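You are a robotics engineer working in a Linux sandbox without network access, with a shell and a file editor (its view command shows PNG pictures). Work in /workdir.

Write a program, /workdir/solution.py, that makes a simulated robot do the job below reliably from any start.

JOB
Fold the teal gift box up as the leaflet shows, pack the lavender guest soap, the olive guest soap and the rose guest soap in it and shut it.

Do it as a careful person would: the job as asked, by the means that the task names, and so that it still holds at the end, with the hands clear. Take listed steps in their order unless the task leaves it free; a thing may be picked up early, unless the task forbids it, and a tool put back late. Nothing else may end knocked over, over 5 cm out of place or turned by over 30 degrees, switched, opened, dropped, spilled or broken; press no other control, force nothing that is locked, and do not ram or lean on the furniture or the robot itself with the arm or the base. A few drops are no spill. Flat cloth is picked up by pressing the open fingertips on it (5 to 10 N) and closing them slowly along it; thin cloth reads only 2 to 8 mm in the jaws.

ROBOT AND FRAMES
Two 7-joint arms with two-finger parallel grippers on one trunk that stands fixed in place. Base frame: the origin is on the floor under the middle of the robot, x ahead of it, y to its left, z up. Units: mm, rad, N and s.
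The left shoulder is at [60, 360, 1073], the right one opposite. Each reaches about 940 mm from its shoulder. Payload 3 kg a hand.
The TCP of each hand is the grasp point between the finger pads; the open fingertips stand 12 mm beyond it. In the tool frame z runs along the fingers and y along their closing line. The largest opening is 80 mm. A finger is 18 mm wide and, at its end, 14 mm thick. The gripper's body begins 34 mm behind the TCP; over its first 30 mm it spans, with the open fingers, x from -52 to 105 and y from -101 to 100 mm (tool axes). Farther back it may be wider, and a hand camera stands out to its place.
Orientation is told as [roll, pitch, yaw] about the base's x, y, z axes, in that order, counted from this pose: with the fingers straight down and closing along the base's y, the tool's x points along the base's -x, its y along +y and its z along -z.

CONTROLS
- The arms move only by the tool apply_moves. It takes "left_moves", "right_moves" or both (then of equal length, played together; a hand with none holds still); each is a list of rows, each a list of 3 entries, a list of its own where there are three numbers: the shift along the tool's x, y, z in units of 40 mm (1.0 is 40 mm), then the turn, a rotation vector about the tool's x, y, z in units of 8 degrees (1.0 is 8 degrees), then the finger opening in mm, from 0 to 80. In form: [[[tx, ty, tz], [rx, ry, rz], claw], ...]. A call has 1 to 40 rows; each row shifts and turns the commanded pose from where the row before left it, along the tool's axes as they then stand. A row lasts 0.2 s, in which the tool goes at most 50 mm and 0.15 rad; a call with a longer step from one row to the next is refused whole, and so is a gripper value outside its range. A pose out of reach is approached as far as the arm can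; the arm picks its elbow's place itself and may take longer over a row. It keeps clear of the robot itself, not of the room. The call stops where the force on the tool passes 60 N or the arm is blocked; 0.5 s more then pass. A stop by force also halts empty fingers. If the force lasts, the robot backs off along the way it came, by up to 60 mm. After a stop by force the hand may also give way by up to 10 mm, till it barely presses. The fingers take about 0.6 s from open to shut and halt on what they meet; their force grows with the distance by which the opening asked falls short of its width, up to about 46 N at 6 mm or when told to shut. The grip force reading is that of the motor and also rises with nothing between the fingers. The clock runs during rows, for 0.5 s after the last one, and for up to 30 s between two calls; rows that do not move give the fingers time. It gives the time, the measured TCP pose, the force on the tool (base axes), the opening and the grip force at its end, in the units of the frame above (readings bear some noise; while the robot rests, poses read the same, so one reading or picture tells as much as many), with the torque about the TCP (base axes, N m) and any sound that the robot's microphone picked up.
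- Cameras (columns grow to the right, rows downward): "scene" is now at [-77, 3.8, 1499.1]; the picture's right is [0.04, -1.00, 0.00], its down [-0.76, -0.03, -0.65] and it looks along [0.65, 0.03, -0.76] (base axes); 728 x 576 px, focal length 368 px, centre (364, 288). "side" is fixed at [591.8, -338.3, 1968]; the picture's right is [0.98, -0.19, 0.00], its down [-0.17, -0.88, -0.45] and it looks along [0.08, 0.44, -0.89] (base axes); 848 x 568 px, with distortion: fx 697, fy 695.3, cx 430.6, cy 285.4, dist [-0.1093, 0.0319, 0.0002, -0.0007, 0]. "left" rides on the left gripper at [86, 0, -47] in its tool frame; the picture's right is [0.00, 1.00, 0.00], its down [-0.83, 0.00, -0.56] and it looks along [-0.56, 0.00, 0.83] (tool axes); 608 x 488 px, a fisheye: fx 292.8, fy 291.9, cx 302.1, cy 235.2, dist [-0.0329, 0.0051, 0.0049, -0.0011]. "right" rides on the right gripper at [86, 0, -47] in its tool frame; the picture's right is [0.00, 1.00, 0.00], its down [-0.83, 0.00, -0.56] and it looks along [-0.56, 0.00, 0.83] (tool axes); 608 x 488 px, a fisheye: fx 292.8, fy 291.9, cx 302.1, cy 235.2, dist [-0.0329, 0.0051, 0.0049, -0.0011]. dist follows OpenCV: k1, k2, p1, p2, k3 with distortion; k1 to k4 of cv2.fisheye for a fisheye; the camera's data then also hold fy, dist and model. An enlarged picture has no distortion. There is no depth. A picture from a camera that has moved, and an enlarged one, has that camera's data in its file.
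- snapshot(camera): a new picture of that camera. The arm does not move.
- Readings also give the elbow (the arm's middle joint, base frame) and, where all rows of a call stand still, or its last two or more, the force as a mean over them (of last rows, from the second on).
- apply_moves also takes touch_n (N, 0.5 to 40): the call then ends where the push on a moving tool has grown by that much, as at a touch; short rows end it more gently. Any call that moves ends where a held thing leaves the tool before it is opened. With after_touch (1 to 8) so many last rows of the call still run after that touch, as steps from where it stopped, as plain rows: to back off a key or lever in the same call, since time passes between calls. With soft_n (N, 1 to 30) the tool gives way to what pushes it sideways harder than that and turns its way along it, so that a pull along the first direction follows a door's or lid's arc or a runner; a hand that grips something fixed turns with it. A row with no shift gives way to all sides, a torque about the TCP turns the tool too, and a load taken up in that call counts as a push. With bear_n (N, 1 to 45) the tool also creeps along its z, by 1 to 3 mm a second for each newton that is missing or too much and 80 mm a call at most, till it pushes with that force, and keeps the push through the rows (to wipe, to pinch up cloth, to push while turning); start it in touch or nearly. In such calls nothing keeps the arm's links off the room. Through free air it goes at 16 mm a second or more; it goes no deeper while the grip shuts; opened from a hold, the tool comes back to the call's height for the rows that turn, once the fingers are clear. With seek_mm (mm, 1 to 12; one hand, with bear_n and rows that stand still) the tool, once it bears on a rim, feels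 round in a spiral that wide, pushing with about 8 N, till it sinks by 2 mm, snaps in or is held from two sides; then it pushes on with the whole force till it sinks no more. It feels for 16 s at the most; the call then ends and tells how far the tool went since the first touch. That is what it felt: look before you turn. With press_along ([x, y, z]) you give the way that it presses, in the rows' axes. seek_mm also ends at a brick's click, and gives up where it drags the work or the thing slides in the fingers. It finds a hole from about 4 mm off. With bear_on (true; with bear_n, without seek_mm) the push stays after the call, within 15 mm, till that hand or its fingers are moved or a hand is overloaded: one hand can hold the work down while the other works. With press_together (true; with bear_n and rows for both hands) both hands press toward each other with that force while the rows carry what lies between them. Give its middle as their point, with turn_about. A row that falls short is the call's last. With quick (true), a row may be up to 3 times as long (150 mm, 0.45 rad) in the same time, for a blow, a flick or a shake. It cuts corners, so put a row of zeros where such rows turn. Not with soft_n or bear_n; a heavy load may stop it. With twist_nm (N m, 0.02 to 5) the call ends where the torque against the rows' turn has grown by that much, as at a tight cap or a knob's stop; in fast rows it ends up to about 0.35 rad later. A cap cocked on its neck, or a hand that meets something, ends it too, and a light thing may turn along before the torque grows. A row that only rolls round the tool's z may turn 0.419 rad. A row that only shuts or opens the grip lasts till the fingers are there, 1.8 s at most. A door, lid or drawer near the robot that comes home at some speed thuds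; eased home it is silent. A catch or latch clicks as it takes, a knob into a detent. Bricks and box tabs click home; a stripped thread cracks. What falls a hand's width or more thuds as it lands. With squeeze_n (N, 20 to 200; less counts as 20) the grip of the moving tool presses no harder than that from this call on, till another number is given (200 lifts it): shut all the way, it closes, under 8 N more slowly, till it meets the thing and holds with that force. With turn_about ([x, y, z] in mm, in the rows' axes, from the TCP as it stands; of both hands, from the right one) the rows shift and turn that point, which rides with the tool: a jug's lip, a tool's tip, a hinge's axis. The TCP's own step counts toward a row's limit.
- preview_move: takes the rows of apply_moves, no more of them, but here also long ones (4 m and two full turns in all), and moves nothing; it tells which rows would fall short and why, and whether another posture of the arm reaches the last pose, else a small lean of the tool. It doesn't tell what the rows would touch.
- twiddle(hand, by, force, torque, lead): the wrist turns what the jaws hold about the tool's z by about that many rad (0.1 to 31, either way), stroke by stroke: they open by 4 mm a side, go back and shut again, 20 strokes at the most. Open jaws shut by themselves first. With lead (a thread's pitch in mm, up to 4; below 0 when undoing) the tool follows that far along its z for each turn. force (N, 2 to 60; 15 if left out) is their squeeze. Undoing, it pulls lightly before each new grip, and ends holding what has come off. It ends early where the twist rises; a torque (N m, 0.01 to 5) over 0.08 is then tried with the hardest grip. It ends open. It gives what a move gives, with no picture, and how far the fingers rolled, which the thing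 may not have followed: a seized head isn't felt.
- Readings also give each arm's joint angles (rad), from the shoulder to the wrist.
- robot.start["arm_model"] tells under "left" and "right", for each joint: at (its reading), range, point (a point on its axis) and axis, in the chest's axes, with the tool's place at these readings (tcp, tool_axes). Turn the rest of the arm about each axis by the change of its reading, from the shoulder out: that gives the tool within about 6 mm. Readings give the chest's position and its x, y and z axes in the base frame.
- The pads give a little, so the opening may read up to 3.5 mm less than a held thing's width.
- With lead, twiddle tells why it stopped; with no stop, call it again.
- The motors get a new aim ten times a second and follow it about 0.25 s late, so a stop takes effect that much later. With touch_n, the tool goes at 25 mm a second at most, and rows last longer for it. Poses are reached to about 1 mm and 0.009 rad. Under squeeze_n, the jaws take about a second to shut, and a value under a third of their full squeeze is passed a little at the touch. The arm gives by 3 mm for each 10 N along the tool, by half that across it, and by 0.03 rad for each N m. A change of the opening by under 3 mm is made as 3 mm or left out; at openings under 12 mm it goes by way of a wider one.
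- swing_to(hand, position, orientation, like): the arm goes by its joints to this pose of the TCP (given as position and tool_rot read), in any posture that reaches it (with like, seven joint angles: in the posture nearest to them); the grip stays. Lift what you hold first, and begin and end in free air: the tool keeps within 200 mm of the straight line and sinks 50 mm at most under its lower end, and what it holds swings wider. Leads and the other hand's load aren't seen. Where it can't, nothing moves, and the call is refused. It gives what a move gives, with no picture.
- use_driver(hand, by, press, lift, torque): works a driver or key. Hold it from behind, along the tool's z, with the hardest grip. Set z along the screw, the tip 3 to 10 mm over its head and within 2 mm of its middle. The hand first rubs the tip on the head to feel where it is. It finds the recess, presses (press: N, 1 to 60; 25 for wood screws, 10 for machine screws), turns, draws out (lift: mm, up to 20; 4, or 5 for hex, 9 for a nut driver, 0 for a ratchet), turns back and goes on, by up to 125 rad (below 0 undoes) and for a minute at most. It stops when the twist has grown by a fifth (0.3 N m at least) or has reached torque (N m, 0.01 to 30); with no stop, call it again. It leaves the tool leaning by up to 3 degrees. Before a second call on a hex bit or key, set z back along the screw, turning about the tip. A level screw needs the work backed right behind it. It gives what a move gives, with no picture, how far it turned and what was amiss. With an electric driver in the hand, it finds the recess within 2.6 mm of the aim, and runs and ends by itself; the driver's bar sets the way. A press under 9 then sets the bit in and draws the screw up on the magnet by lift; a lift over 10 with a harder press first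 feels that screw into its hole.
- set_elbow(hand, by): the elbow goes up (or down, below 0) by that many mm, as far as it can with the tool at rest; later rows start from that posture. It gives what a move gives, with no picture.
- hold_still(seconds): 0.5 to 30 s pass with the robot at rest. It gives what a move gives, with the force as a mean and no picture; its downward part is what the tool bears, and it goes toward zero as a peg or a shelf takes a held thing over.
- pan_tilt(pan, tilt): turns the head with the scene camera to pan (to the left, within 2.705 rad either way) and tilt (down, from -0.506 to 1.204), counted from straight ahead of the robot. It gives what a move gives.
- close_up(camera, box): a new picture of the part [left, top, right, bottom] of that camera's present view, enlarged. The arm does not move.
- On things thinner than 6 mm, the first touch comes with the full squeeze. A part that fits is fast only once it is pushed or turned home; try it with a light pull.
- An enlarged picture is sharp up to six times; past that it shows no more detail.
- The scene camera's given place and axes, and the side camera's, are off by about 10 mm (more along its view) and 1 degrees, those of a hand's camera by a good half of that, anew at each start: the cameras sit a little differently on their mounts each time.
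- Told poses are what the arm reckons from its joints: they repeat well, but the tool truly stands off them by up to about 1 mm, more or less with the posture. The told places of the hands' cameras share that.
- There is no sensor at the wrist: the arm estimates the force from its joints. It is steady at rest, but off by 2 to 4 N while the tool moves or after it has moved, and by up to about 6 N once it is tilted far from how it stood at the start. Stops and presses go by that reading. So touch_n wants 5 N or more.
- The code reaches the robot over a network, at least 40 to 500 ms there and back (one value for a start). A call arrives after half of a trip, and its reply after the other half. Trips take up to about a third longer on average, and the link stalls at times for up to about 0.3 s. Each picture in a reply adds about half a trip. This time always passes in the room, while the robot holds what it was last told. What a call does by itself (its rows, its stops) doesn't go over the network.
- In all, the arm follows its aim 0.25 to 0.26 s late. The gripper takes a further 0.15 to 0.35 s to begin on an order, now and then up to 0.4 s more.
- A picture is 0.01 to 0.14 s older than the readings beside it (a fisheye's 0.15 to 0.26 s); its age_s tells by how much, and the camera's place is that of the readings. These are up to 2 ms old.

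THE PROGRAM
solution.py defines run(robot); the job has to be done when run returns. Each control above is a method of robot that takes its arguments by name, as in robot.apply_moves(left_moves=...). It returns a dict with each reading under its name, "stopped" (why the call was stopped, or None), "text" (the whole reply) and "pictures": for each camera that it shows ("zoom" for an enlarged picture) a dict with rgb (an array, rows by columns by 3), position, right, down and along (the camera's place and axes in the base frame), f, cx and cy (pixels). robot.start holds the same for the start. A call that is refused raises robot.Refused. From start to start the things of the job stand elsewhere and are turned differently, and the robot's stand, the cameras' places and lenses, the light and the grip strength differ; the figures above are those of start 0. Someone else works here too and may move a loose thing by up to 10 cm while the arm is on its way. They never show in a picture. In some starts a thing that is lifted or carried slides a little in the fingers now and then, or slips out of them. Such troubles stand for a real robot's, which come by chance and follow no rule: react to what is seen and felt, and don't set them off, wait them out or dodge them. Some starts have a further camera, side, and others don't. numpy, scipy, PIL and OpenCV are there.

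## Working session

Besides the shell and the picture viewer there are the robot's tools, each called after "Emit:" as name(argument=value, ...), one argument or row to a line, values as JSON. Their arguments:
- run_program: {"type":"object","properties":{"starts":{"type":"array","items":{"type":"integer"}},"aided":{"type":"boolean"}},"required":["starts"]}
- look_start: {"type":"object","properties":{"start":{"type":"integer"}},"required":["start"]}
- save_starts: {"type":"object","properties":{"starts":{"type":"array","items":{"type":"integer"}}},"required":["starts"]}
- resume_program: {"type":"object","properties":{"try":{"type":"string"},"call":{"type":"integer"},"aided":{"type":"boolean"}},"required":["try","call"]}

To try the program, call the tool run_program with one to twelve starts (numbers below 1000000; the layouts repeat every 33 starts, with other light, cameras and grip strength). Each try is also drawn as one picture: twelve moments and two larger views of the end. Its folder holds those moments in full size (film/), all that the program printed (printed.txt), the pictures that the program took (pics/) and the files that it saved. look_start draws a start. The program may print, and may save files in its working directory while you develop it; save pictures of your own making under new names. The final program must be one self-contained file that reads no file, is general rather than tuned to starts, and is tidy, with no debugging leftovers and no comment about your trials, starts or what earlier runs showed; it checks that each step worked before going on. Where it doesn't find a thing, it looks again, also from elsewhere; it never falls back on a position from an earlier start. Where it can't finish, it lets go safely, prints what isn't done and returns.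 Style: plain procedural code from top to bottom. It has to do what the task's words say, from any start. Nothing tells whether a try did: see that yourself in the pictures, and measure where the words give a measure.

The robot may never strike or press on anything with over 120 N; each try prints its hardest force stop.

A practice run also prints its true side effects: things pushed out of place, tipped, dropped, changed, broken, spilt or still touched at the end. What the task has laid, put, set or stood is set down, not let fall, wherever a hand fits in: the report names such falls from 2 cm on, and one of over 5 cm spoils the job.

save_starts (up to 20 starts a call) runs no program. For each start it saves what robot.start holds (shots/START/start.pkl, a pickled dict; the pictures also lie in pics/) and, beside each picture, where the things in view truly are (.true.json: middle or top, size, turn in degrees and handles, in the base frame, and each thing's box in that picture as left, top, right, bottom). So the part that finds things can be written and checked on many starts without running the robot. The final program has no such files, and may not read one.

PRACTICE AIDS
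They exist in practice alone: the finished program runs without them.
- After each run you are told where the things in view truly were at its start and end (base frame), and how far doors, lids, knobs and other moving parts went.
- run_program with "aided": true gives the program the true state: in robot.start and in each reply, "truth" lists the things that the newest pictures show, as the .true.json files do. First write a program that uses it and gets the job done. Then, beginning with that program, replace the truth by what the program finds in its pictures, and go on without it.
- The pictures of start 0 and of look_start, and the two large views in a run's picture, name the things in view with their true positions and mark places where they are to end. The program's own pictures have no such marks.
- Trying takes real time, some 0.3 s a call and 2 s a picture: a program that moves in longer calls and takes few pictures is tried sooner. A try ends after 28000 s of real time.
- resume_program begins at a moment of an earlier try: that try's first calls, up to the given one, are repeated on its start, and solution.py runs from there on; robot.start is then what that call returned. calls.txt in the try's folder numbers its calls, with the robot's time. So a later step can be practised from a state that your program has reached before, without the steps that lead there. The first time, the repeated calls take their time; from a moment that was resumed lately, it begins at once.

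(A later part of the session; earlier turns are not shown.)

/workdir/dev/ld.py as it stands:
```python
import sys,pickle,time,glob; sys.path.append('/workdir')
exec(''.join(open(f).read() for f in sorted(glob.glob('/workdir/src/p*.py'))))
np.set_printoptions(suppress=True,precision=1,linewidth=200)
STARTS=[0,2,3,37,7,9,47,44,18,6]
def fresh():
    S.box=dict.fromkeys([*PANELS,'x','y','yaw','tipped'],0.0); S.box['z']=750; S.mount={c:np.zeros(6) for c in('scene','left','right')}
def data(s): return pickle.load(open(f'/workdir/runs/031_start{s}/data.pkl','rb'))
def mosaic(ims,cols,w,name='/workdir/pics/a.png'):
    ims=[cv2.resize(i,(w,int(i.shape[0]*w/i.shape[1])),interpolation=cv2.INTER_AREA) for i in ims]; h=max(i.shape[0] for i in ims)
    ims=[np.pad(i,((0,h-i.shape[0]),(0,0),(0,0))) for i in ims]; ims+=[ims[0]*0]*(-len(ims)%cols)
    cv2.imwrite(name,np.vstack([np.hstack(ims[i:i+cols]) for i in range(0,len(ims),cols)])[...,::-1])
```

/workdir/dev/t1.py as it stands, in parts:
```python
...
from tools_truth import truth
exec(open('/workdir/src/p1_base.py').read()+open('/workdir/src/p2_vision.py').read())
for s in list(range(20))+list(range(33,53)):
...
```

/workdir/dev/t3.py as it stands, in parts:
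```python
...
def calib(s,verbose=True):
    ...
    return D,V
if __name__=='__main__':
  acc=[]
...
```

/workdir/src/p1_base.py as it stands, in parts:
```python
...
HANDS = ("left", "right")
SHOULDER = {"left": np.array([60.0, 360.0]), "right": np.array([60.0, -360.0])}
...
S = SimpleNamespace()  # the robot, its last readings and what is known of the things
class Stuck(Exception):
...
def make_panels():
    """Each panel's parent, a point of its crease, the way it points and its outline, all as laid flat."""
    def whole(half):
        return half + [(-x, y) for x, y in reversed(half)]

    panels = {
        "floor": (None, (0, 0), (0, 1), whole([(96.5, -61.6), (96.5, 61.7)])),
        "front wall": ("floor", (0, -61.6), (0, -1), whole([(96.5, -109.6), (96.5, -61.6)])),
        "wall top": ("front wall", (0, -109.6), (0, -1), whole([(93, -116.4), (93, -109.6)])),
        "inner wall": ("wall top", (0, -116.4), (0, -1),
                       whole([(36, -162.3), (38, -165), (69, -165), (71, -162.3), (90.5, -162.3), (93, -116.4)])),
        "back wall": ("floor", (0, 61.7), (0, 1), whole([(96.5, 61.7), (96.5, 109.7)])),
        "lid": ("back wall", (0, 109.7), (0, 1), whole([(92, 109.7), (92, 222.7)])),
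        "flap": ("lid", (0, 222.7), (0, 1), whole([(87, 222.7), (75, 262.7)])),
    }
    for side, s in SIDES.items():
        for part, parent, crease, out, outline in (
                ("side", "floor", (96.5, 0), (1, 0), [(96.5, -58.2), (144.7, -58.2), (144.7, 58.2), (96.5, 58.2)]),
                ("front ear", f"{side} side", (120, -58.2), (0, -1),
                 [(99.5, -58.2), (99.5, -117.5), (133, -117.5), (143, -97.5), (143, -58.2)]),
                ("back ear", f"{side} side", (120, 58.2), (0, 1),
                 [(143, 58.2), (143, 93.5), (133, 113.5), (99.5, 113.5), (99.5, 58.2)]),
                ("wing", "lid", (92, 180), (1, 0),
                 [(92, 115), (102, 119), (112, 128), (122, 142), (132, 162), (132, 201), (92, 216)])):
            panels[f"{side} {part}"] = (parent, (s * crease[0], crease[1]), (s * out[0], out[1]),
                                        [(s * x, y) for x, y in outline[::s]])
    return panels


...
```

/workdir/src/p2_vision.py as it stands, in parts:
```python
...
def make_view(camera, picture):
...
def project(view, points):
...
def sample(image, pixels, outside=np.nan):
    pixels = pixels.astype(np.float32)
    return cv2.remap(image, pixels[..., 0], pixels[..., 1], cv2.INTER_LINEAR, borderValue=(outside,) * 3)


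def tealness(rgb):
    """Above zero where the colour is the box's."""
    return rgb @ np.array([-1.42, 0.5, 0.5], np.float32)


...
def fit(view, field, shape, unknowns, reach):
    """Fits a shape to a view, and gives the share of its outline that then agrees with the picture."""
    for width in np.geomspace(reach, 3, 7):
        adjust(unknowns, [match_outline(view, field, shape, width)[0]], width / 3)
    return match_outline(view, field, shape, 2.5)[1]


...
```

```bash
cd /workdir/dev && for f in lib1.py fold0.py fold1.py two.py; do echo "### $f"; cat $f; done
```

```text
### lib1.py
import numpy as np, cv2, pickle, time
from scipy.spatial.transform import Rotation as Rot
R0 = np.diag([-1.0, 1.0, -1.0])
S = {}
def rpy2R(r): return Rot.from_euler("xyz", r).as_matrix() @ R0
def R2rpy(R): return Rot.from_matrix(R @ R0.T).as_euler("xyz")
def note(r):
    if "left_position" in r: S["r"] = r
    if r.get("truth"):
        for t in r["truth"]: S.setdefault("truth", {})[t["name"].replace("teal gift box", "box")] = t
    return r
def init(robot):
    S["robot"] = robot; note(robot.start)
    if "r" not in S: note(robot.hold_still(seconds=0.5))
    S["grip"] = {h: min(80, max(0, S["r"][h + "_gripper_width"])) for h in ("left", "right")}
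def pose(h): return np.array(S["r"][h + "_position"], float), rpy2R(S["r"][h + "_tool_rot"])
def force(h): return np.array(S["r"][h + "_ft_force"], float)
def aim(h): return S.setdefault("aim", {}).get(h) or pose(h)
def log(*a):
    with open("log.txt", "a") as f: print(f"{S['r']['clock']:.0f}", *a, file=f)
def play(h, path, **kw):
    for i in range(0, len(path), 40):
        part = path[i:i + 40]
        r = note(S["robot"].apply_moves(**{h + "_moves": rows_for(h, part)}, **kw))
        extra = [l for l in r["text"].split("\n") if not l.startswith(("left_", "right_", "chest", "head", "clock", "stops so")) and "joints allow" not in l and "as much as was asked" not in l]
        if extra: log("  text:", extra, [k for k in r if not k.startswith(("left", "right", "chest", "head"))])
        err = np.linalg.norm(pose(h)[0] - part[-1][0]); short = err > 3 + 0.35 * np.linalg.norm(force(h))
        if short and not r["stopped"]: log("  short", Lv(pose(h)[0] - part[-1][0]))
        S["aim"][h] = None if r["stopped"] or short or "bear_n" in kw or "soft_n" in kw or np.linalg.norm(force(h)) < 6 and err > 1.5 else part[-1][:2]
        if r["stopped"]: break
    return r
def sync(h): S["aim"][h] = None
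def rows_for(h, path):
    p, R = aim(h); rows = []
    for q, Q, g in path:
        rows.append([(R.T @ (q - p) / 40).tolist(), (Rot.from_matrix(R.T @ Q).as_rotvec() / np.radians(8)).tolist(), float(g)])
        p, R = q, Q
    return rows
def line(p, R, q, Q, g, step=40, turn=0.13, n=None):
    q = np.array(q, float); v = Rot.from_matrix(R.T @ Q).as_rotvec()
    n = n or int(max(1, np.ceil(np.linalg.norm(q - p) / step), np.ceil(np.linalg.norm(v) / turn)))
    return [(p + (q - p) * k / n, R @ Rot.from_rotvec(v * k / n).as_matrix(), g) for k in range(1, n + 1)]
def go(h, q, Q=None, g=None, step=40, turn=0.13, **kw):
    p, R = aim(h)
    if Q is None: Q = R
    if g is None: g = S["grip"][h]
    S["grip"][h] = g
    path = line(p, R, q, Q, g, step, turn)
    return play(h, path, **kw)
def frame(z, x):
    z = np.array(z, float); z /= np.linalg.norm(z); x = np.array(x, float); x -= z * (x @ z); x /= np.linalg.norm(x)
    return np.column_stack([x, np.cross(z, x), z])
def proj(c, P):
    d = np.asarray(P, float) - c["position"]
    x, y, z = d @ c["right"], d @ c["down"], d @ c["along"]
    if c.get("model") == "fisheye":
        r = np.hypot(x, y); t = np.arctan2(r, z); k = c["dist"]
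        s = t * (1 + k[0]*t**2 + k[1]*t**4 + k[2]*t**6 + k[3]*t**8) / np.maximum(r, 1e-9)
        x, y = x * s, y * s
    else:
        x, y = x / z, y / z
        if c.get("model") == "radial":
            k = c["dist"]; r2 = x*x + y*y; s = 1 + k[0]*r2 + k[1]*r2*r2; x, y = x*s, y*s
    return np.stack([c["cx"] + c["f"] * x, c["cy"] + c.get("fy", c["f"]) * y], -1)
def snap(cam):
    r = note(S["robot"].snapshot(camera=cam)); S.setdefault("cam", {})[cam] = r["pictures"][cam]; return r["pictures"][cam]
def zoom(cam, P, half, name=None):
    c = S.get("cam", {}).get(cam) or S["robot"].start.get("pictures", {}).get(cam) or snap(cam)
    u = proj(c, P); k = c["f"] * half / np.linalg.norm(np.array(P) - c["position"])
    H, W = c["rgb"].shape[:2]
    box = [max(0, u[0] - k * W / H), max(0, u[1] - k), min(W, u[0] + k * W / H), min(H, u[1] + k)]
    z = note(S["robot"].close_up(camera=cam, box=[int(round(b)) for b in box]))["pictures"]["zoom"]
    if name: save(name, z)
    return z
def save(name, z):
    cv2.imwrite(name + ".png", z["rgb"][..., ::-1]); pickle.dump((z, {k: v for k, v in S["r"].items() if k != "pictures"}, S.get("truth")), open(name + ".pkl", "wb"))
ABBR = {"left side":"LS","right side":"RS","left front ear":"LFE","right front ear":"RFE","left back ear":"LBE","right back ear":"RBE","front wall":"FW","wall top":"WT","inner wall":"IW","back wall":"BW","lid":"LID","left lid wing":"LW","right lid wing":"RW","lid flap":"FL"}
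def angles():
    T = {t["name"].replace("teal gift box", "box"): t for t in S["r"].get("truth") or []}
    now = {a: f"{T['box '+k]['now']:.0f}" for k, a in ABBR.items() if "box " + k in T}
    if "box" in T: now["box"] = f"{[int(v) for v in T['box']['centre']]} {T['box']['yaw']:.0f} t{T['box']['tilt']}"
    old = S.setdefault("shown", {}); s = " ".join(f"{a}={v}" for a, v in now.items() if old.get(a) != v); old.update(now)
    return s
def true_box():
    T = S["truth"]; c = np.array(T["box"]["centre"]); a = np.radians(T["box"]["yaw"])
    S["B"] = (np.array([c[0], c[1], c[2] - 1.5]), Rot.from_euler("z", a).as_matrix())
def W(p): return S["B"][0] + S["B"][1] @ np.array(p, float)
def Wv(p): return S["B"][1] @ np.array(p, float)
def L(p): return S["B"][1].T @ (np.array(p, float) - S["B"][0])
def Lv(p): return S["B"][1].T @ np.array(p, float)
def rep(tag, h, pt=(0, 0, 12)):
    p, R = pose(h)
    snd = [l for l in S["r"]["text"].split("\n") if "sound" in l.lower() or "click" in l.lower()]
    log(tag, np.round(L(p + R @ np.array(pt, float)), 1), "F", np.round(Lv(force(h)), 1), angles(), "STOP" if S["r"]["stopped"] else "")
np.set_printoptions(suppress=True, precision=1, linewidth=200)
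TIP = np.array([0, 0, 12.0])
def att(cam, lx=0, ly=0):
    """box-frame attitude: camera heading (deg from box +x), lean of the wrist toward box x / y (deg)"""
    z = -np.array([np.tan(np.radians(lx)), np.tan(np.radians(ly)), 1.0])
    return frame(z, [np.cos(np.radians(cam)), np.sin(np.radians(cam)), 0])
def tip(h, p, A=None, g=None, pt=TIP, **kw):
    Q = aim(h)[1] if A is None else S["B"][1] @ A
    return go(h, W(p) - Q @ np.array(pt, float), Q, g, **kw)
def tips(h, pts, A, g=None, pt=TIP, step=8, **kw):
    p, R = aim(h); path = []
    if g is None: g = S["grip"][h]
    S["grip"][h] = g
    for k, q in enumerate(pts):
        Q = S["B"][1] @ (A[k] if isinstance(A, list) else A)
        q = W(q) - Q @ np.array(pt, float)
        path += line(p, R, q, Q, g, step); p, R = q, Q
    return play(h, path, **kw)
def at(h, pt=TIP):
    p, R = pose(h); return L(p + R @ np.array(pt, float))
def bear(h, n):
    sync(h)
    return note(S["robot"].apply_moves(**{h + "_moves": [[[0,0,0],[0,0,0],S["grip"][h]]]*5}, bear_n=n, bear_on=True, press_along=(pose(h)[1].T@[0,0,-1]).tolist()))
def hold(h, x, y, A, g, n=25, zt=70):
    tips(h, [[*at(h)[:2], max(zt, at(h)[2])], [x, y, zt], [x, y, 12]], A, g, step=30)
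    tip(h, [x, y, 0], A, touch_n=6); bear(h, n); rep("hold", h)
### fold0.py
Z = np.array([0, 0, 1.0])
HAND = {-1: "left", 1: "right"}
def out_att(s, lean=12, ly=0): return att(0 if s > 0 else 180, s * lean, ly)
def wait(t): return note(S["robot"].hold_still(seconds=t))
def up(h, z=90):
    sync(h); tips(h, [[*at(h)[:2], z]], S["B"][1].T @ aim(h)[1], step=20); sync(h)
def edge_lift(h, A, edge, n, rad, top, name):
    n = np.array([*n, 0.0]); e = np.array([*edge, 0.0])
    E = (0, -13 * np.sign(A[:, 1] @ n), 12)
    tips(h, [e + 8 * n + 90 * Z, e + 8 * n + 6 * Z], A, 0, E, step=30)
    tip(h, e + 8 * n - 5 * Z, A, pt=E, touch_n=5, step=1)
    z0 = at(h, E)[2] + 0.7
    tips(h, [e + 8 * n + (z0 + 1) * Z, e + 5 * n + z0 * Z], A, pt=E)
    tip(h, e - 6 * n + z0 * Z, A, pt=E, touch_n=5, step=1); p0 = at(h, E); rep(name + " edge", h, E)
    tips(h, [[*(p0 - n * (rad * (1 - np.cos(a)) + 2.5))[:2], z0 + rad * np.sin(a)] for a in np.radians([0, 0, *np.arange(3, top + 1, 3)])], A, pt=E, step=2); rep(" arc", h, E)
    tips(h, [at(h, E) + 25 * n], A, pt=E); rep(" off", h, E)
def flap_up(s, x0, y, rad, amax, t, name, r):
    h = HAND[s]
    edge_lift(h, att(270), (s * (x0 + rad), y), (s, 0), rad, 42, name)
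    A = out_att(s); E = (-8.7, 0, 12)
    P = lambda t, r, dz=0: [s*(x0 + r*np.cos(t) + 1.5*np.sin(t)), y, 1.5 + r*np.sin(t) - 1.5*np.cos(t) - dz]
    pts = [[s*(x0+rad+15), y, 30], [s*(x0+rad+6), y, 5.5]] + [P(t, rad - 2, 9) for t in np.radians(np.arange(20, 61, 5))] + [P(t, r) for t in np.radians(np.arange(70, amax + 1, 5))]
    tips(h, pts, A, pt=E, step=4); rep(" over", h, E)
    wait(t); up(h); rep(" rest", h)
def ear(s, f, amax, t):
    h = HAND[s]
    def key(d, g):
        a = np.radians(d); yaw = np.interp(d, [10, 60], [28, 8])
        A = att((0 if s > 0 else 180) - s * f * yaw, s * np.interp(d, [110, 140], [12, 5]))
        r = np.interp(d, [90, 91, 120, 170], [46, 28.6, 28.6, 60])
        off = 1.5 + np.interp(d, [130, 160, 180], [0, 3, 3])
        corner = np.array([s * (100 - r * np.sin(a)), f * (58.2 + r * np.cos(a)), 13]) + off * np.array([s * np.cos(a), f * np.sin(a), 0])
        E = np.array([-8.7 if d <= 90 else 8.7, g / 2 * np.sign(A[1, 1] * f), 0])
        c = corner - A @ E; c[2] = np.interp(d, [30, 60, 120, 150], [13, 17, 17, 11])
        return c, A
    def sweep(ds, g, **kw):
        k = [key(d, g) for d in ds]
        tips(h, [c for c, A in k], [A for c, A in k], g, step=5, **kw); rep(f"ear {s} {f} {ds[-1]}", h)
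    c, A = key(-10, 80)
    tips(h, [c + [s * 15, 0, 75], c + [s * 12, 0, 48]], A, 80, step=25)
    tips(h, [c], A, touch_n=10); rep("down", h)
    sweep(range(0, 61, 10), 80, touch_n=12)
    tips(h, [key(60, 80)[0]], key(60, 80)[1], 40)
    sweep(range(90, 131, 10), 40, touch_n=12)
    if amax > 130: sweep(range(140, amax + 1, 10), 40, touch_n=12)
    if t: wait(t)
    sweep(range(amax, 109, -10), 40); up(h); rep(" rest", h)
def tray_a():
    tip("left", [-180, 0, 100], att(270), 0)
    tip("right", [50, 0, 150], att(0, 12), 50)
    snap("scene"); true_box()
    hold("right", 50, 0, out_att(1), 50, 22)
    flap_up(-1, 96.5, 0, 48, 130, 6, "LS", 38)
    up("right"); tip("right", [170, 0, 90], att(270), 0); true_box()
    hold("left", -50, 0, out_att(-1), 50, 22)
    flap_up(1, 96.5, 0, 48, 130, 6, "RS", 38)
    ear(1, 1, 160, 5); ear(1, -1, 130, 0)
    up("left"); tip("left", [-150, 0, 90]); true_box()
    hold("right", 22, 0, out_att(1), 40, 18)
    ear(-1, 1, 150, 5); ear(-1, -1, 130, 0)
    up("right"); tip("right", [200, -150, 150]); tip("left", [-200, 50, 150]); true_box()
    zoom("scene", W([0, 0, 20]), 150, "z1"); rep("end", "left")

def front():
    hold("left", -8, 98, out_att(-1, 10), 80, 25)
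    h = "right"
    edge_lift(h, att(0), (20, -162.3), (0, -1), 101, 24, "FW")
    A = att(0, 8, -10); g = 38
    E = (0, (g / 2 + 13) * np.sign(A[1, 1]), 12)
    pts = [[54, -180, 40], [54, -172, 14]]
    tips(h, pts, A, 0, (0, 13 * np.sign(A[1, 1]), 12), step=15); rep("pre", h)
    E0 = (0, 13 * np.sign(A[1, 1]), 12)
    pts = [[54, -170, 7.5]] + [[54, -61.6 - 101 * np.cos(a), 1.5 + 101 * np.sin(a) - 9] for a in np.radians(np.arange(9, 50, 4))]
    tips(h, pts, A, 0, E0, step=5, touch_n=20); rep("A1", h, E0)
    pts = [[54, -61.6 - 88 * np.cos(a) - 1.5, 1.5 + 88 * np.sin(a)] for a in np.radians(np.arange(55, 71, 5))]
    tips(h, pts, att(0, 8), 0, E0, step=5, touch_n=20); rep("A2", h, E0)
    A = att(0, 8)
    tips(h, [pts[-1]], A, g, E0); rep("open", h, E)
    for aa in ((0,), (15, 30), (45, 60), (70, 80, 86)):
        tips(h, [[54, -58 + 38 * np.sin(a), 51 + 38 * np.cos(a)] for a in np.radians(aa)], A, g, E, step=5, touch_n=20); rep("B", h, E)
    zoom("scene", W([0, -50, 30]), 120, "z2")
    for z in (42, 28, 14):
        tips(h, [[54, -20, z]], A, g, E, step=5, touch_n=25); rep("C", h, E)
    up("left"); tip("left", [-200, 50, 150])
    for g, y in ((28, -53), (18, -55), (12, -57), (0, -58)):
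        tips(h, [[54, y, 14]] * 4, A, g); rep(f"pinch {S['r'][h + '_gripper_width']} {S['r'][h + '_grasp_force']}", h)
        print([k for k in S["r"] if not k.startswith(("left", "right", "chest", "head"))])
    tips(h, [[54, y, 14]], A, 30); up(h); tip(h, [200, -150, 150]); rep("end", h)
    zoom("scene", W([0, 0, 30]), 120, "z3")
### fold1.py
Z = np.array([0, 0, 1.0])
HAND = {-1: "left", 1: "right"}
def out_att(s, lean=12, ly=0): return att(0 if s > 0 else 180, s * lean, ly)
def wait(t): return note(S["robot"].hold_still(seconds=t))
def up(h, z=90): tips(h, [[*at(h)[:2], z]], S["B"][1].T @ aim(h)[1], step=20)
def still(h, k=5): return {h + "_moves": [[[0, 0, 0], [0, 0, 0], S["grip"][h]]] * k}
def lift(h, A, E, hinge, n, rad, top, name, g=0, push=12):
    n = np.array([*n, 0.0]); c = np.array([*hinge, 0.0]); e = c + rad * n
    tips(h, [e + 6 * n + 90 * Z, e + 6 * n + 6 * Z], A, g, E, step=30)
    tip(h, e + 6 * n - 5 * Z, A, pt=E, touch_n=5, step=1); rep(name + " table", h, E)
    sync(h); note(S["robot"].apply_moves(**still(h, 6), bear_n=push, press_along=(pose(h)[1].T @ Wv(-n)).tolist()))
    p0 = at(h, E); rep(" edge", h, E)
    tips(h, [p0 - n * rad * (1 - np.cos(a)) + Z * rad * np.sin(a) for a in np.radians(np.arange(3, top + 1, 3))], S["B"][1].T @ pose(h)[1], pt=E, step=4); rep(" arc", h, E)
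    tips(h, [at(h, E) + 30 * n], A, pt=E); sync(h); rep(" off", h, E)
    return p0
def sweep(h, A, E, c, n, rad, amax, t):
    pts = [c + (rad + 8) * n + 2 * Z]
    for d in np.arange(10, amax + 1, 5):
        a = np.radians(d); r = np.interp(d, [70, 90, 110], [rad, rad - 8, rad - 12]); dz = np.interp(d, [70, 90], [8, 0])
        u = r * np.cos(a) + 1.5 * np.sin(a) - np.interp(d, [0, 70, 130, 170], [3, 0, 0, 6])
        pts.append(c + n * u + Z * max(2, 1.5 + r * np.sin(a) - 1.5 * np.cos(a) - dz))
    tips(h, pts, A, pt=E, step=5, touch_n=14); rep(" over", h, E)
    wait(t); up(h); rep(" rest", h)
def crease(h, A, hinge, n, rad, amax, t, name, g=0):
    n3 = np.array([*n, 0.0]); c = np.array([*hinge, 0.0])
    E = (*(-np.round(A.T @ n3)[:2] * [8.7, 13]), 12)
    p0 = lift(h, A, E, hinge, n, rad, 45, name, g)
    sweep(h, A, E, c + n3 * ((p0 - c) @ n3 - rad), n3, rad, amax, t)
### two.py
def carry(h, frames, **kw):
    p, R = aim(h); c0, B0 = S["B"]; lp, lR = B0.T @ (p - c0), B0.T @ R
    r = play(h, [(c + B @ lp, B @ lR, S["grip"][h]) for c, B in frames], **kw); S["B"] = frames[-1]; return r
def slide(h, xy, yaw):
    c0, B0 = S["B"]
    return carry(h, [(c, B) for c, B, _ in line(c0, B0, [*xy, c0[2]], Rot.from_euler("z", yaw, degrees=True).as_matrix(), 0, 15, 0.08)])
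def tilt(h, deg):
    c0, B0 = S["B"]; k = np.array([0, 61.7, 1.5]); fr = []
    for a in np.linspace(0, deg, int(abs(deg) / 4) + 2)[1:]:
        B = B0 @ Rot.from_euler("x", -a, degrees=True).as_matrix(); fr.append((c0 + B0 @ k - B @ k, B))
    return carry(h, fr)
def place(p, A, g, pt):
    Q = S["B"][1] @ A; return W(p) - Q @ np.array(pt, float), Q, g
def both(paths, **kw):
    r = note(S["robot"].apply_moves(**{h + "_moves": rows_for(h, p) for h, p in paths.items()}, **kw))
    for h, p in paths.items(): S["aim"][h] = None if r["stopped"] else p[-1][:2]; S["grip"][h] = p[-1][2]
    if r["stopped"] or r.get("heard"): log(r["stopped"], r.get("heard"))
    return r
```

```bash
cd /workdir/dev && for f in e7.py e10.py e14.py e16.py e17.py e18.py; do echo "### $f"; cat $f; done
```

```text
### e7.py
def drag(h, x, y, A, g, shift, turn, n=12):
    hold(h, x, y, A, g, n, 90)
    p, R = pose(h); Q = Rot.from_euler("z", turn, degrees=True).as_matrix()
    c = W([0, 0, 0]); path = []
    N = int(max(np.linalg.norm(shift) / 10, abs(turn) / 5, 1)) + 1
    for k in range(1, N + 1):
        Q = Rot.from_euler("z", turn * k / N, degrees=True).as_matrix()
        path.append((c + Q @ (p - c) + np.array([*shift, 0]) * k / N, Q @ R, g))
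    play(h, path, bear_n=n); rep("dragged", h); up(h); snap("scene"); true_box(); rep("after", h)
def front():
    hold("left", -8, 98, out_att(-1, 10), 80, 25, 100)
    h = "right"; A = att(0); sg = np.sign(A[1, 1]); E = (0, 13 * sg, 12); x = 54
    tips(h, [[x, -173, 90], [x, -173, 6]], A, 0, E, step=30)
    tip(h, [x, -173, -5], A, pt=E, touch_n=5, step=1)
    z0 = at(h, E)[2] + 0.7
    tips(h, [[x, -173, z0 + 1.5]], A, pt=E); tips(h, [[x, -170, z0]], A, pt=E)
    tip(h, [x, -159, z0], A, pt=E, touch_n=5, step=1); p0 = at(h, E); rep("edge", h, E)
    def P(t):
        a, c = np.radians(28 * t), np.radians(56 * t)
        return [x, p0[1] + 2 + 48 * (1 - np.cos(a)) + 53 * (1 - np.cos(a + c)), z0 + 48 * np.sin(a) + 53 * np.sin(a + c)]
    for ts in ((0, 0, *np.arange(0.03, 0.31, 0.03)), np.arange(0.35, 0.61, 0.05), np.arange(0.65, 0.81, 0.05), np.arange(0.85, 1.01, 0.05)):
        tips(h, [P(t) for t in ts], A, pt=E, step=3); rep(" arc", h, E)
    tips(h, [[x, -180, at(h, E)[2] - 20]], A, pt=E); rep(" off", h, E)
    A = att(0, 10); x = 66
    tips(h, [[x, -175, 6]], A, pt=E)
    for q in (-160, 6), (-140, 25), (-110, 55), (-85, 75):
        tips(h, [[x, *q]], A, 0, E, step=5, touch_n=15); rep("A", h, E)
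    g = 38; tips(h, [[x, -104, 75]], A, 0, E); E = (0, (g / 2 + 13) * sg, 12)
    for q in (-85, 75), (-60, 84), (-40, 82), (-25, 70), (-20, 52):
        tips(h, [[x, *q]], A, g, E, step=5, touch_n=15); rep("B", h, E)
    zoom("scene", W([0, -50, 30]), 120, "z2")
    for z in (42, 28, 14):
        tips(h, [[x, -20, z]], A, g, E, step=5, touch_n=25); rep("C", h, E)
    up("left"); tip("left", [-200, 50, 150])
    for g, y in ((28, -53), (18, -55), (12, -57), (0, -58)):
        tips(h, [[x, y, 14]] * 4, A, g); rep(f"pinch {S['r'][h + '_gripper_width']} {S['r'][h + '_grasp_force']}", h)
    tips(h, [[x, y, 14]], A, 30); up(h); tip(h, [200, -100, 150]); rep("end", h)
    zoom("scene", W([0, 0, 30]), 120, "z3")
def run(robot):
    init(robot); snap("scene"); true_box(); log(S["truth"]["box inner wall"], S["truth"]["box"])
    drag("left", 0, 0, att(180), 80, Wv([0, 50, 0])[:2], -10)
    front()
### e10.py
def run(robot):
    init(robot); snap("scene"); true_box(); h = "right"; A = att(0, 10); x = 66
    def st(t): rep(f"{t} {S['r'][h + '_gripper_width']} {S['r'][h + '_grasp_force']}", h)
    tips(h, [[x, at(h)[1], 14]], A, 0); st("pinch"); true_box()
    B = out_att(-1, 5); y = at(h)[1]
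    tips("left", [[-40, y, 120], [-40, y, 60]], B, 0, step=30); tip("left", [-40, y, 45], B, touch_n=6, step=1.5); rep("top", "left")
    bear("left", 25); rep("bear", "left")
    tips(h, [at(h)], A, 30); st("open"); rep("left", "left")
    up(h); up("left"); tip("left", [-200, 50, 150]); true_box(); A = att(0)
    tips(h, [[0, -58, 90], [0, -58, 30]], A, 40); tips(h, [[0, -58, 30]], A, 0); st("grip")
    tips(h, [[-50, -135, 30]], A, 0); rep("pulled", h); tips(h, [at(h)], A, 40); up(h); tip(h, [200, 0, 150]); snap("scene"); true_box()
    hold("left", -65, 175, out_att(-1), 50, 25, 100)
    crease("right", att(270), (92, 182), (1, 0), 40, 170, 5, "RW"); snap("right")
    up("left"); tip("left", [-200, 180, 100], att(270), 0)
    hold("right", 65, 175, out_att(1), 50, 25, 100); snap("left")
    crease("left", att(270), (-92, 182), (-1, 0), 40, 170, 5, "LW")
    up("right"); tip("right", [200, 250, 100], att(0), 0)
    hold("left", -10, 124, att(270, 0, -14), 80, 25, 100); snap("right")
    crease("right", att(0), (40, 222.7), (0, 1), 40, 178, 5, "FL")
    up("left"); tip("right", [250, 50, 150]); tip("left", [-250, 50, 150])
    zoom("scene", W([0, 160, 20]), 110, "z1"); rep("end", h)
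### e14.py
def carry(h, frames, **kw):
    p, R = aim(h); c0, B0 = S["B"]; lp, lR = B0.T @ (p - c0), B0.T @ R
    r = play(h, [(c + B @ lp, B @ lR, S["grip"][h]) for c, B in frames], **kw); S["B"] = frames[-1]; return r
def slide(h, xy, yaw):
    c0, B0 = S["B"]
    return carry(h, [(c, B) for c, B, _ in line(c0, B0, [*xy, c0[2]], Rot.from_euler("z", yaw, degrees=True).as_matrix(), 0, 15, 0.08)])
def tilt(h, deg):
    c0, B0 = S["B"]; k = np.array([0, 61.7, 1.5]); fr = []
    for a in np.linspace(0, deg, int(abs(deg) / 4) + 2)[1:]:
        B = B0 @ Rot.from_euler("x", -a, degrees=True).as_matrix(); fr.append((c0 + B0 @ k - B @ k, B))
    return carry(h, fr)
def run(robot):
    init(robot); snap("scene"); true_box()
    hold("left", -12, 143, out_att(-1, 8), 36, 30, 100)
    A = att(0, 8); E = (0, -13 * np.sign(A[1, 1]), 12)
    tips("right", [[60, 275, 100]], A, 0, E, step=30); snap("right")
    sweep("right", A, E, np.array([60, 222.7, 0]), np.array([0, 1., 0]), 40, 180, 5)
    up("left"); tip("right", [250, 50, 150]); true_box(); h = "left"; A = att(180)
    tips(h, [[0, -58, 100], [0, -58, 30]], A, 40, step=25); tips(h, [[0, -58, 30]], A, 0)
    slide(h, (520, 30), 0); rep("slid", h); log(S["r"]["left_joint angles"]); snap("scene")
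    for d in (45, 45): tilt(h, d); rep("tilt", h); log(S["r"]["left_joint angles"])
    snap("scene"); wait(5); tilt(h, -90); rep("back", h)
    tips(h, [at(h)], A, 40); up(h); tip(h, [0, -58, 200]); tip(h, [0, 300, 200], att(90, 0, 15), 0); save("z1", snap("scene")); rep("end", h)
### e16.py
def run(robot):
    init(robot); snap("scene"); true_box()
    hold("left", -12, 143, out_att(-1, 8), 36, 30, 100)
    A = att(0, 8); E = (0, -13 * np.sign(A[1, 1]), 12)
    tips("right", [[60, 275, 100]], A, 0, E, step=30); snap("right")
    sweep("right", A, E, np.array([60, 222.7, 0]), np.array([0, 1., 0]), 40, 120, 1)
    up("left"); tip("right", [250, 50, 150]); true_box(); h = "left"; A = att(180)
    tips(h, [[0, -58, 100], [0, -58, 30]], A, 40, step=25); tips(h, [[0, -58, 30]], A, 0)
    slide(h, (520, 30), 0); rep("slid", h)
    tilt(h, 92); wait(3); tilt(h, -92); rep("back", h)
    tips(h, [at(h)], A, 40); up(h); tip(h, [0, -58, 200]); tip(h, [0, 300, 200], att(180, 0, 38), 0); save("z1", snap("scene")); rep("end", h)
### e17.py
def run(robot):
    init(robot); snap("scene"); true_box()
    h = "right"; B = att(270, 0, -33); F = (-8.7, 0, 12)
    tips(h, [[0, -100, 150], [0, -58.5, 62]], B, 50, F, step=30); tip(h, [0, -58.5, 40], B, pt=F, touch_n=6, step=2); bear(h, 15); rep("hold", h, F)
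    h = "left"; A = att(180, 0, 38)
    def u(d): return np.array([0, np.cos(np.radians(d)), np.sin(np.radians(d))])
    H = np.array([0, 61.7, 49.5])
    def P(d):
        g = np.interp(d, [70, 110], [0, 80])
        p = H - 48 * Z + np.interp(d, [40, 75], [155, 128]) * u(d) if d <= 90 else H + 80 * u(d)
        return place(p + 1.5 * u(d - 90), A, g, (0, -g / 2 - 13, 12))
    go(h, *P(33)); rep("pre", h)
    play(h, [P(d) for d in range(36, 91, 3)], touch_n=15); rep("bw", h)
    play(h, [P(d) for d in range(95, 151, 5)], touch_n=15); rep("lid", h); zoom("scene", W([0, 0, 70]), 130, "z1")
    def Q(d, f, off=1.5): return H + 113 * u(d) + 21 * u(d + f) + off * u(d + f - 90)
    sync("right"); p = at("right", F)
    tips("right", [p + [0, -3, 8], p + [0, -26, 36], Q(150, 60, 14)], B, pt=F); rep("clear", "right", F); tips("right", [Q(150, 60, 6)], B, pt=F)
    both({"left": [P(d) for d in np.linspace(150, 152, 12)], "right": [place(Q(d, f), B, 50, F) for d, f in zip(np.linspace(150, 152, 12), np.linspace(60, 112, 12))]}); rep("folded", "right", F); rep("l", h)
    zoom("scene", W([0, 0, 70]), 130, "z2"); snap("right")
    both({"left": [P(d) for d in np.linspace(153, 163, 8)], "right": [place(Q(d, f), B, 50, F) for d, f in zip(np.linspace(153, 163, 8), np.linspace(112, 112, 8))]}); rep("in", "right", F); rep("l", h)
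    tips("right", [at("right", F) + [0, -60, 30], [0, -200, 120]], B, pt=F, step=20); rep("free", h)
    for d in (170, 175, 180, 183): play(h, [P(d)], touch_n=15); rep(d, h); log(S["r"].get("heard"))
    wait(3)
    p, R = pose(h); sync(h)
    for z in (6, 15, 80): go(h, p + Wv([0, z / 2, z])); rep("up", h)
    wait(20); snap("scene"); rep("end", h); zoom("scene", W([0, 0, 40]), 100, "z3")
### e18.py
def run(robot):
    init(robot); snap("scene"); true_box()
    h = "left"; A = att(270)
    tips(h, [[0, -30, 120], [0, -35, 66]], A, 60, step=30)
    for z in (56, 53, 51, 49, 47, 45):
        tips(h, [[0, -35, z]], A, touch_n=15); rep(z, h); log(S["r"].get("heard"))
    wait(3); rep("held", h)
    tips(h, [[0, -35, 70]], A); rep("up", h); tips(h, [[0, 200, 150]], A, step=30)
    wait(20); snap("scene"); rep("end", h); zoom("scene", W([0, 0, 40]), 100, "z3")
```

View /workdir/start0/pics/000_scene.png

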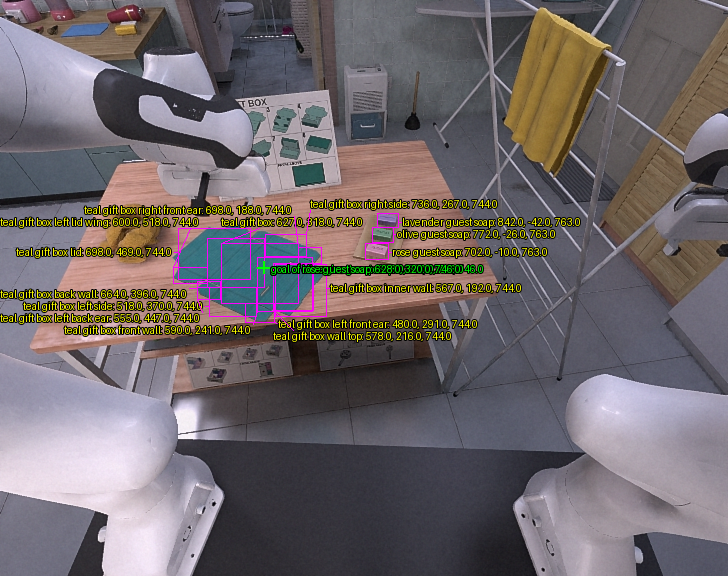

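```bash
cd /workdir && python - <<'E'
import re
s=open('src/p1_base.py').read()
s=s.replace('whole([(93, -116.4), (93, -109.6)])','whole([(93.8, -116.4), (93.8, -109.6)])')
s=s.replace('whole([(36, -162.3), (38, -165), (69, -165), (71, -162.3), (90.5, -162.3), (93, -116.4)])','whole([(35, -162.2), (38, -165), (68, -165), (71, -162.2), (91, -162.2), (93.8, -116.4)])')
s=s.replace('(144.7, -58.2), (144.7, 58.2)','(144.4, -58.2), (144.4, 58.2)')
s=s.replace('[(99.5, -58.2), (99.5, -117.5), (133, -117.5), (143, -97.5), (143, -58.2)]','[(99.5, -58.2), (99.5, -117.8), (132.6, -117.8), (142.5, -98), (142.5, -58.2)]')
s=s.replace('[(143, 58.2), (143, 93.5), (133, 113.5), (99.5, 113.5), (99.5, 58.2)]','[(142.5, 58.2), (142.5, 94), (132.6, 114), (99.5, 114), (99.5, 58.2)]')
s=s.replace('[(92, 115), (102, 119), (112, 128), (122, 142), (132, 162), (132, 201), (92, 216)]','[(92, 115), (103, 119), (118, 135), (129, 154), (132, 165), (132, 200.5), (92, 216.5)]')
open('src/p1_base.py','w').write(s)
E
cat > dev/t4.py <<'E'
exec(open('t3.py').read().split("if __name__")[0])
ims=[]
for s in STARTS:
    D,V=calib(s,False)
    T=D['truth']['teal gift box']; S.box.update(x=T['centre'][0],y=T['centre'][1],yaw=T['yaw'])
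    v=make_view('scene',D['zoom']); S.mount['scene'][:]=0
    mount=lambda c:[(S.mount[c],k,10 if k<3 else 1) for k in range(6)]
    fit(v,tealness(v.rgb),box_faces,mount('scene')[3:],45); fit(v,tealness(v.rgb),box_faces,mount('scene'),10)
    xs=np.arange(1150,150,-2.5); ys=np.arange(900,-700,-2.5); xx,yy=np.meshgrid(xs,ys,indexing='ij')
    im=sample(S.scene.rgb,project(S.scene,np.stack([xx,yy,xx*0+S.box['z']],-1)),0).astype(np.uint8)
    for h in HANDS: cv2.circle(im,(int((900-SHOULDER[h][1])/2.5),int((1150-60)/2.5)),int(780/2.5),(255,255,0),1)
    cv2.putText(im,str(s),(10,30),0,1,(255,255,255),2); ims.append(im)
mosaic(ims,3,620)
E
cd dev && python t4.py
```

```text
(no output)
```

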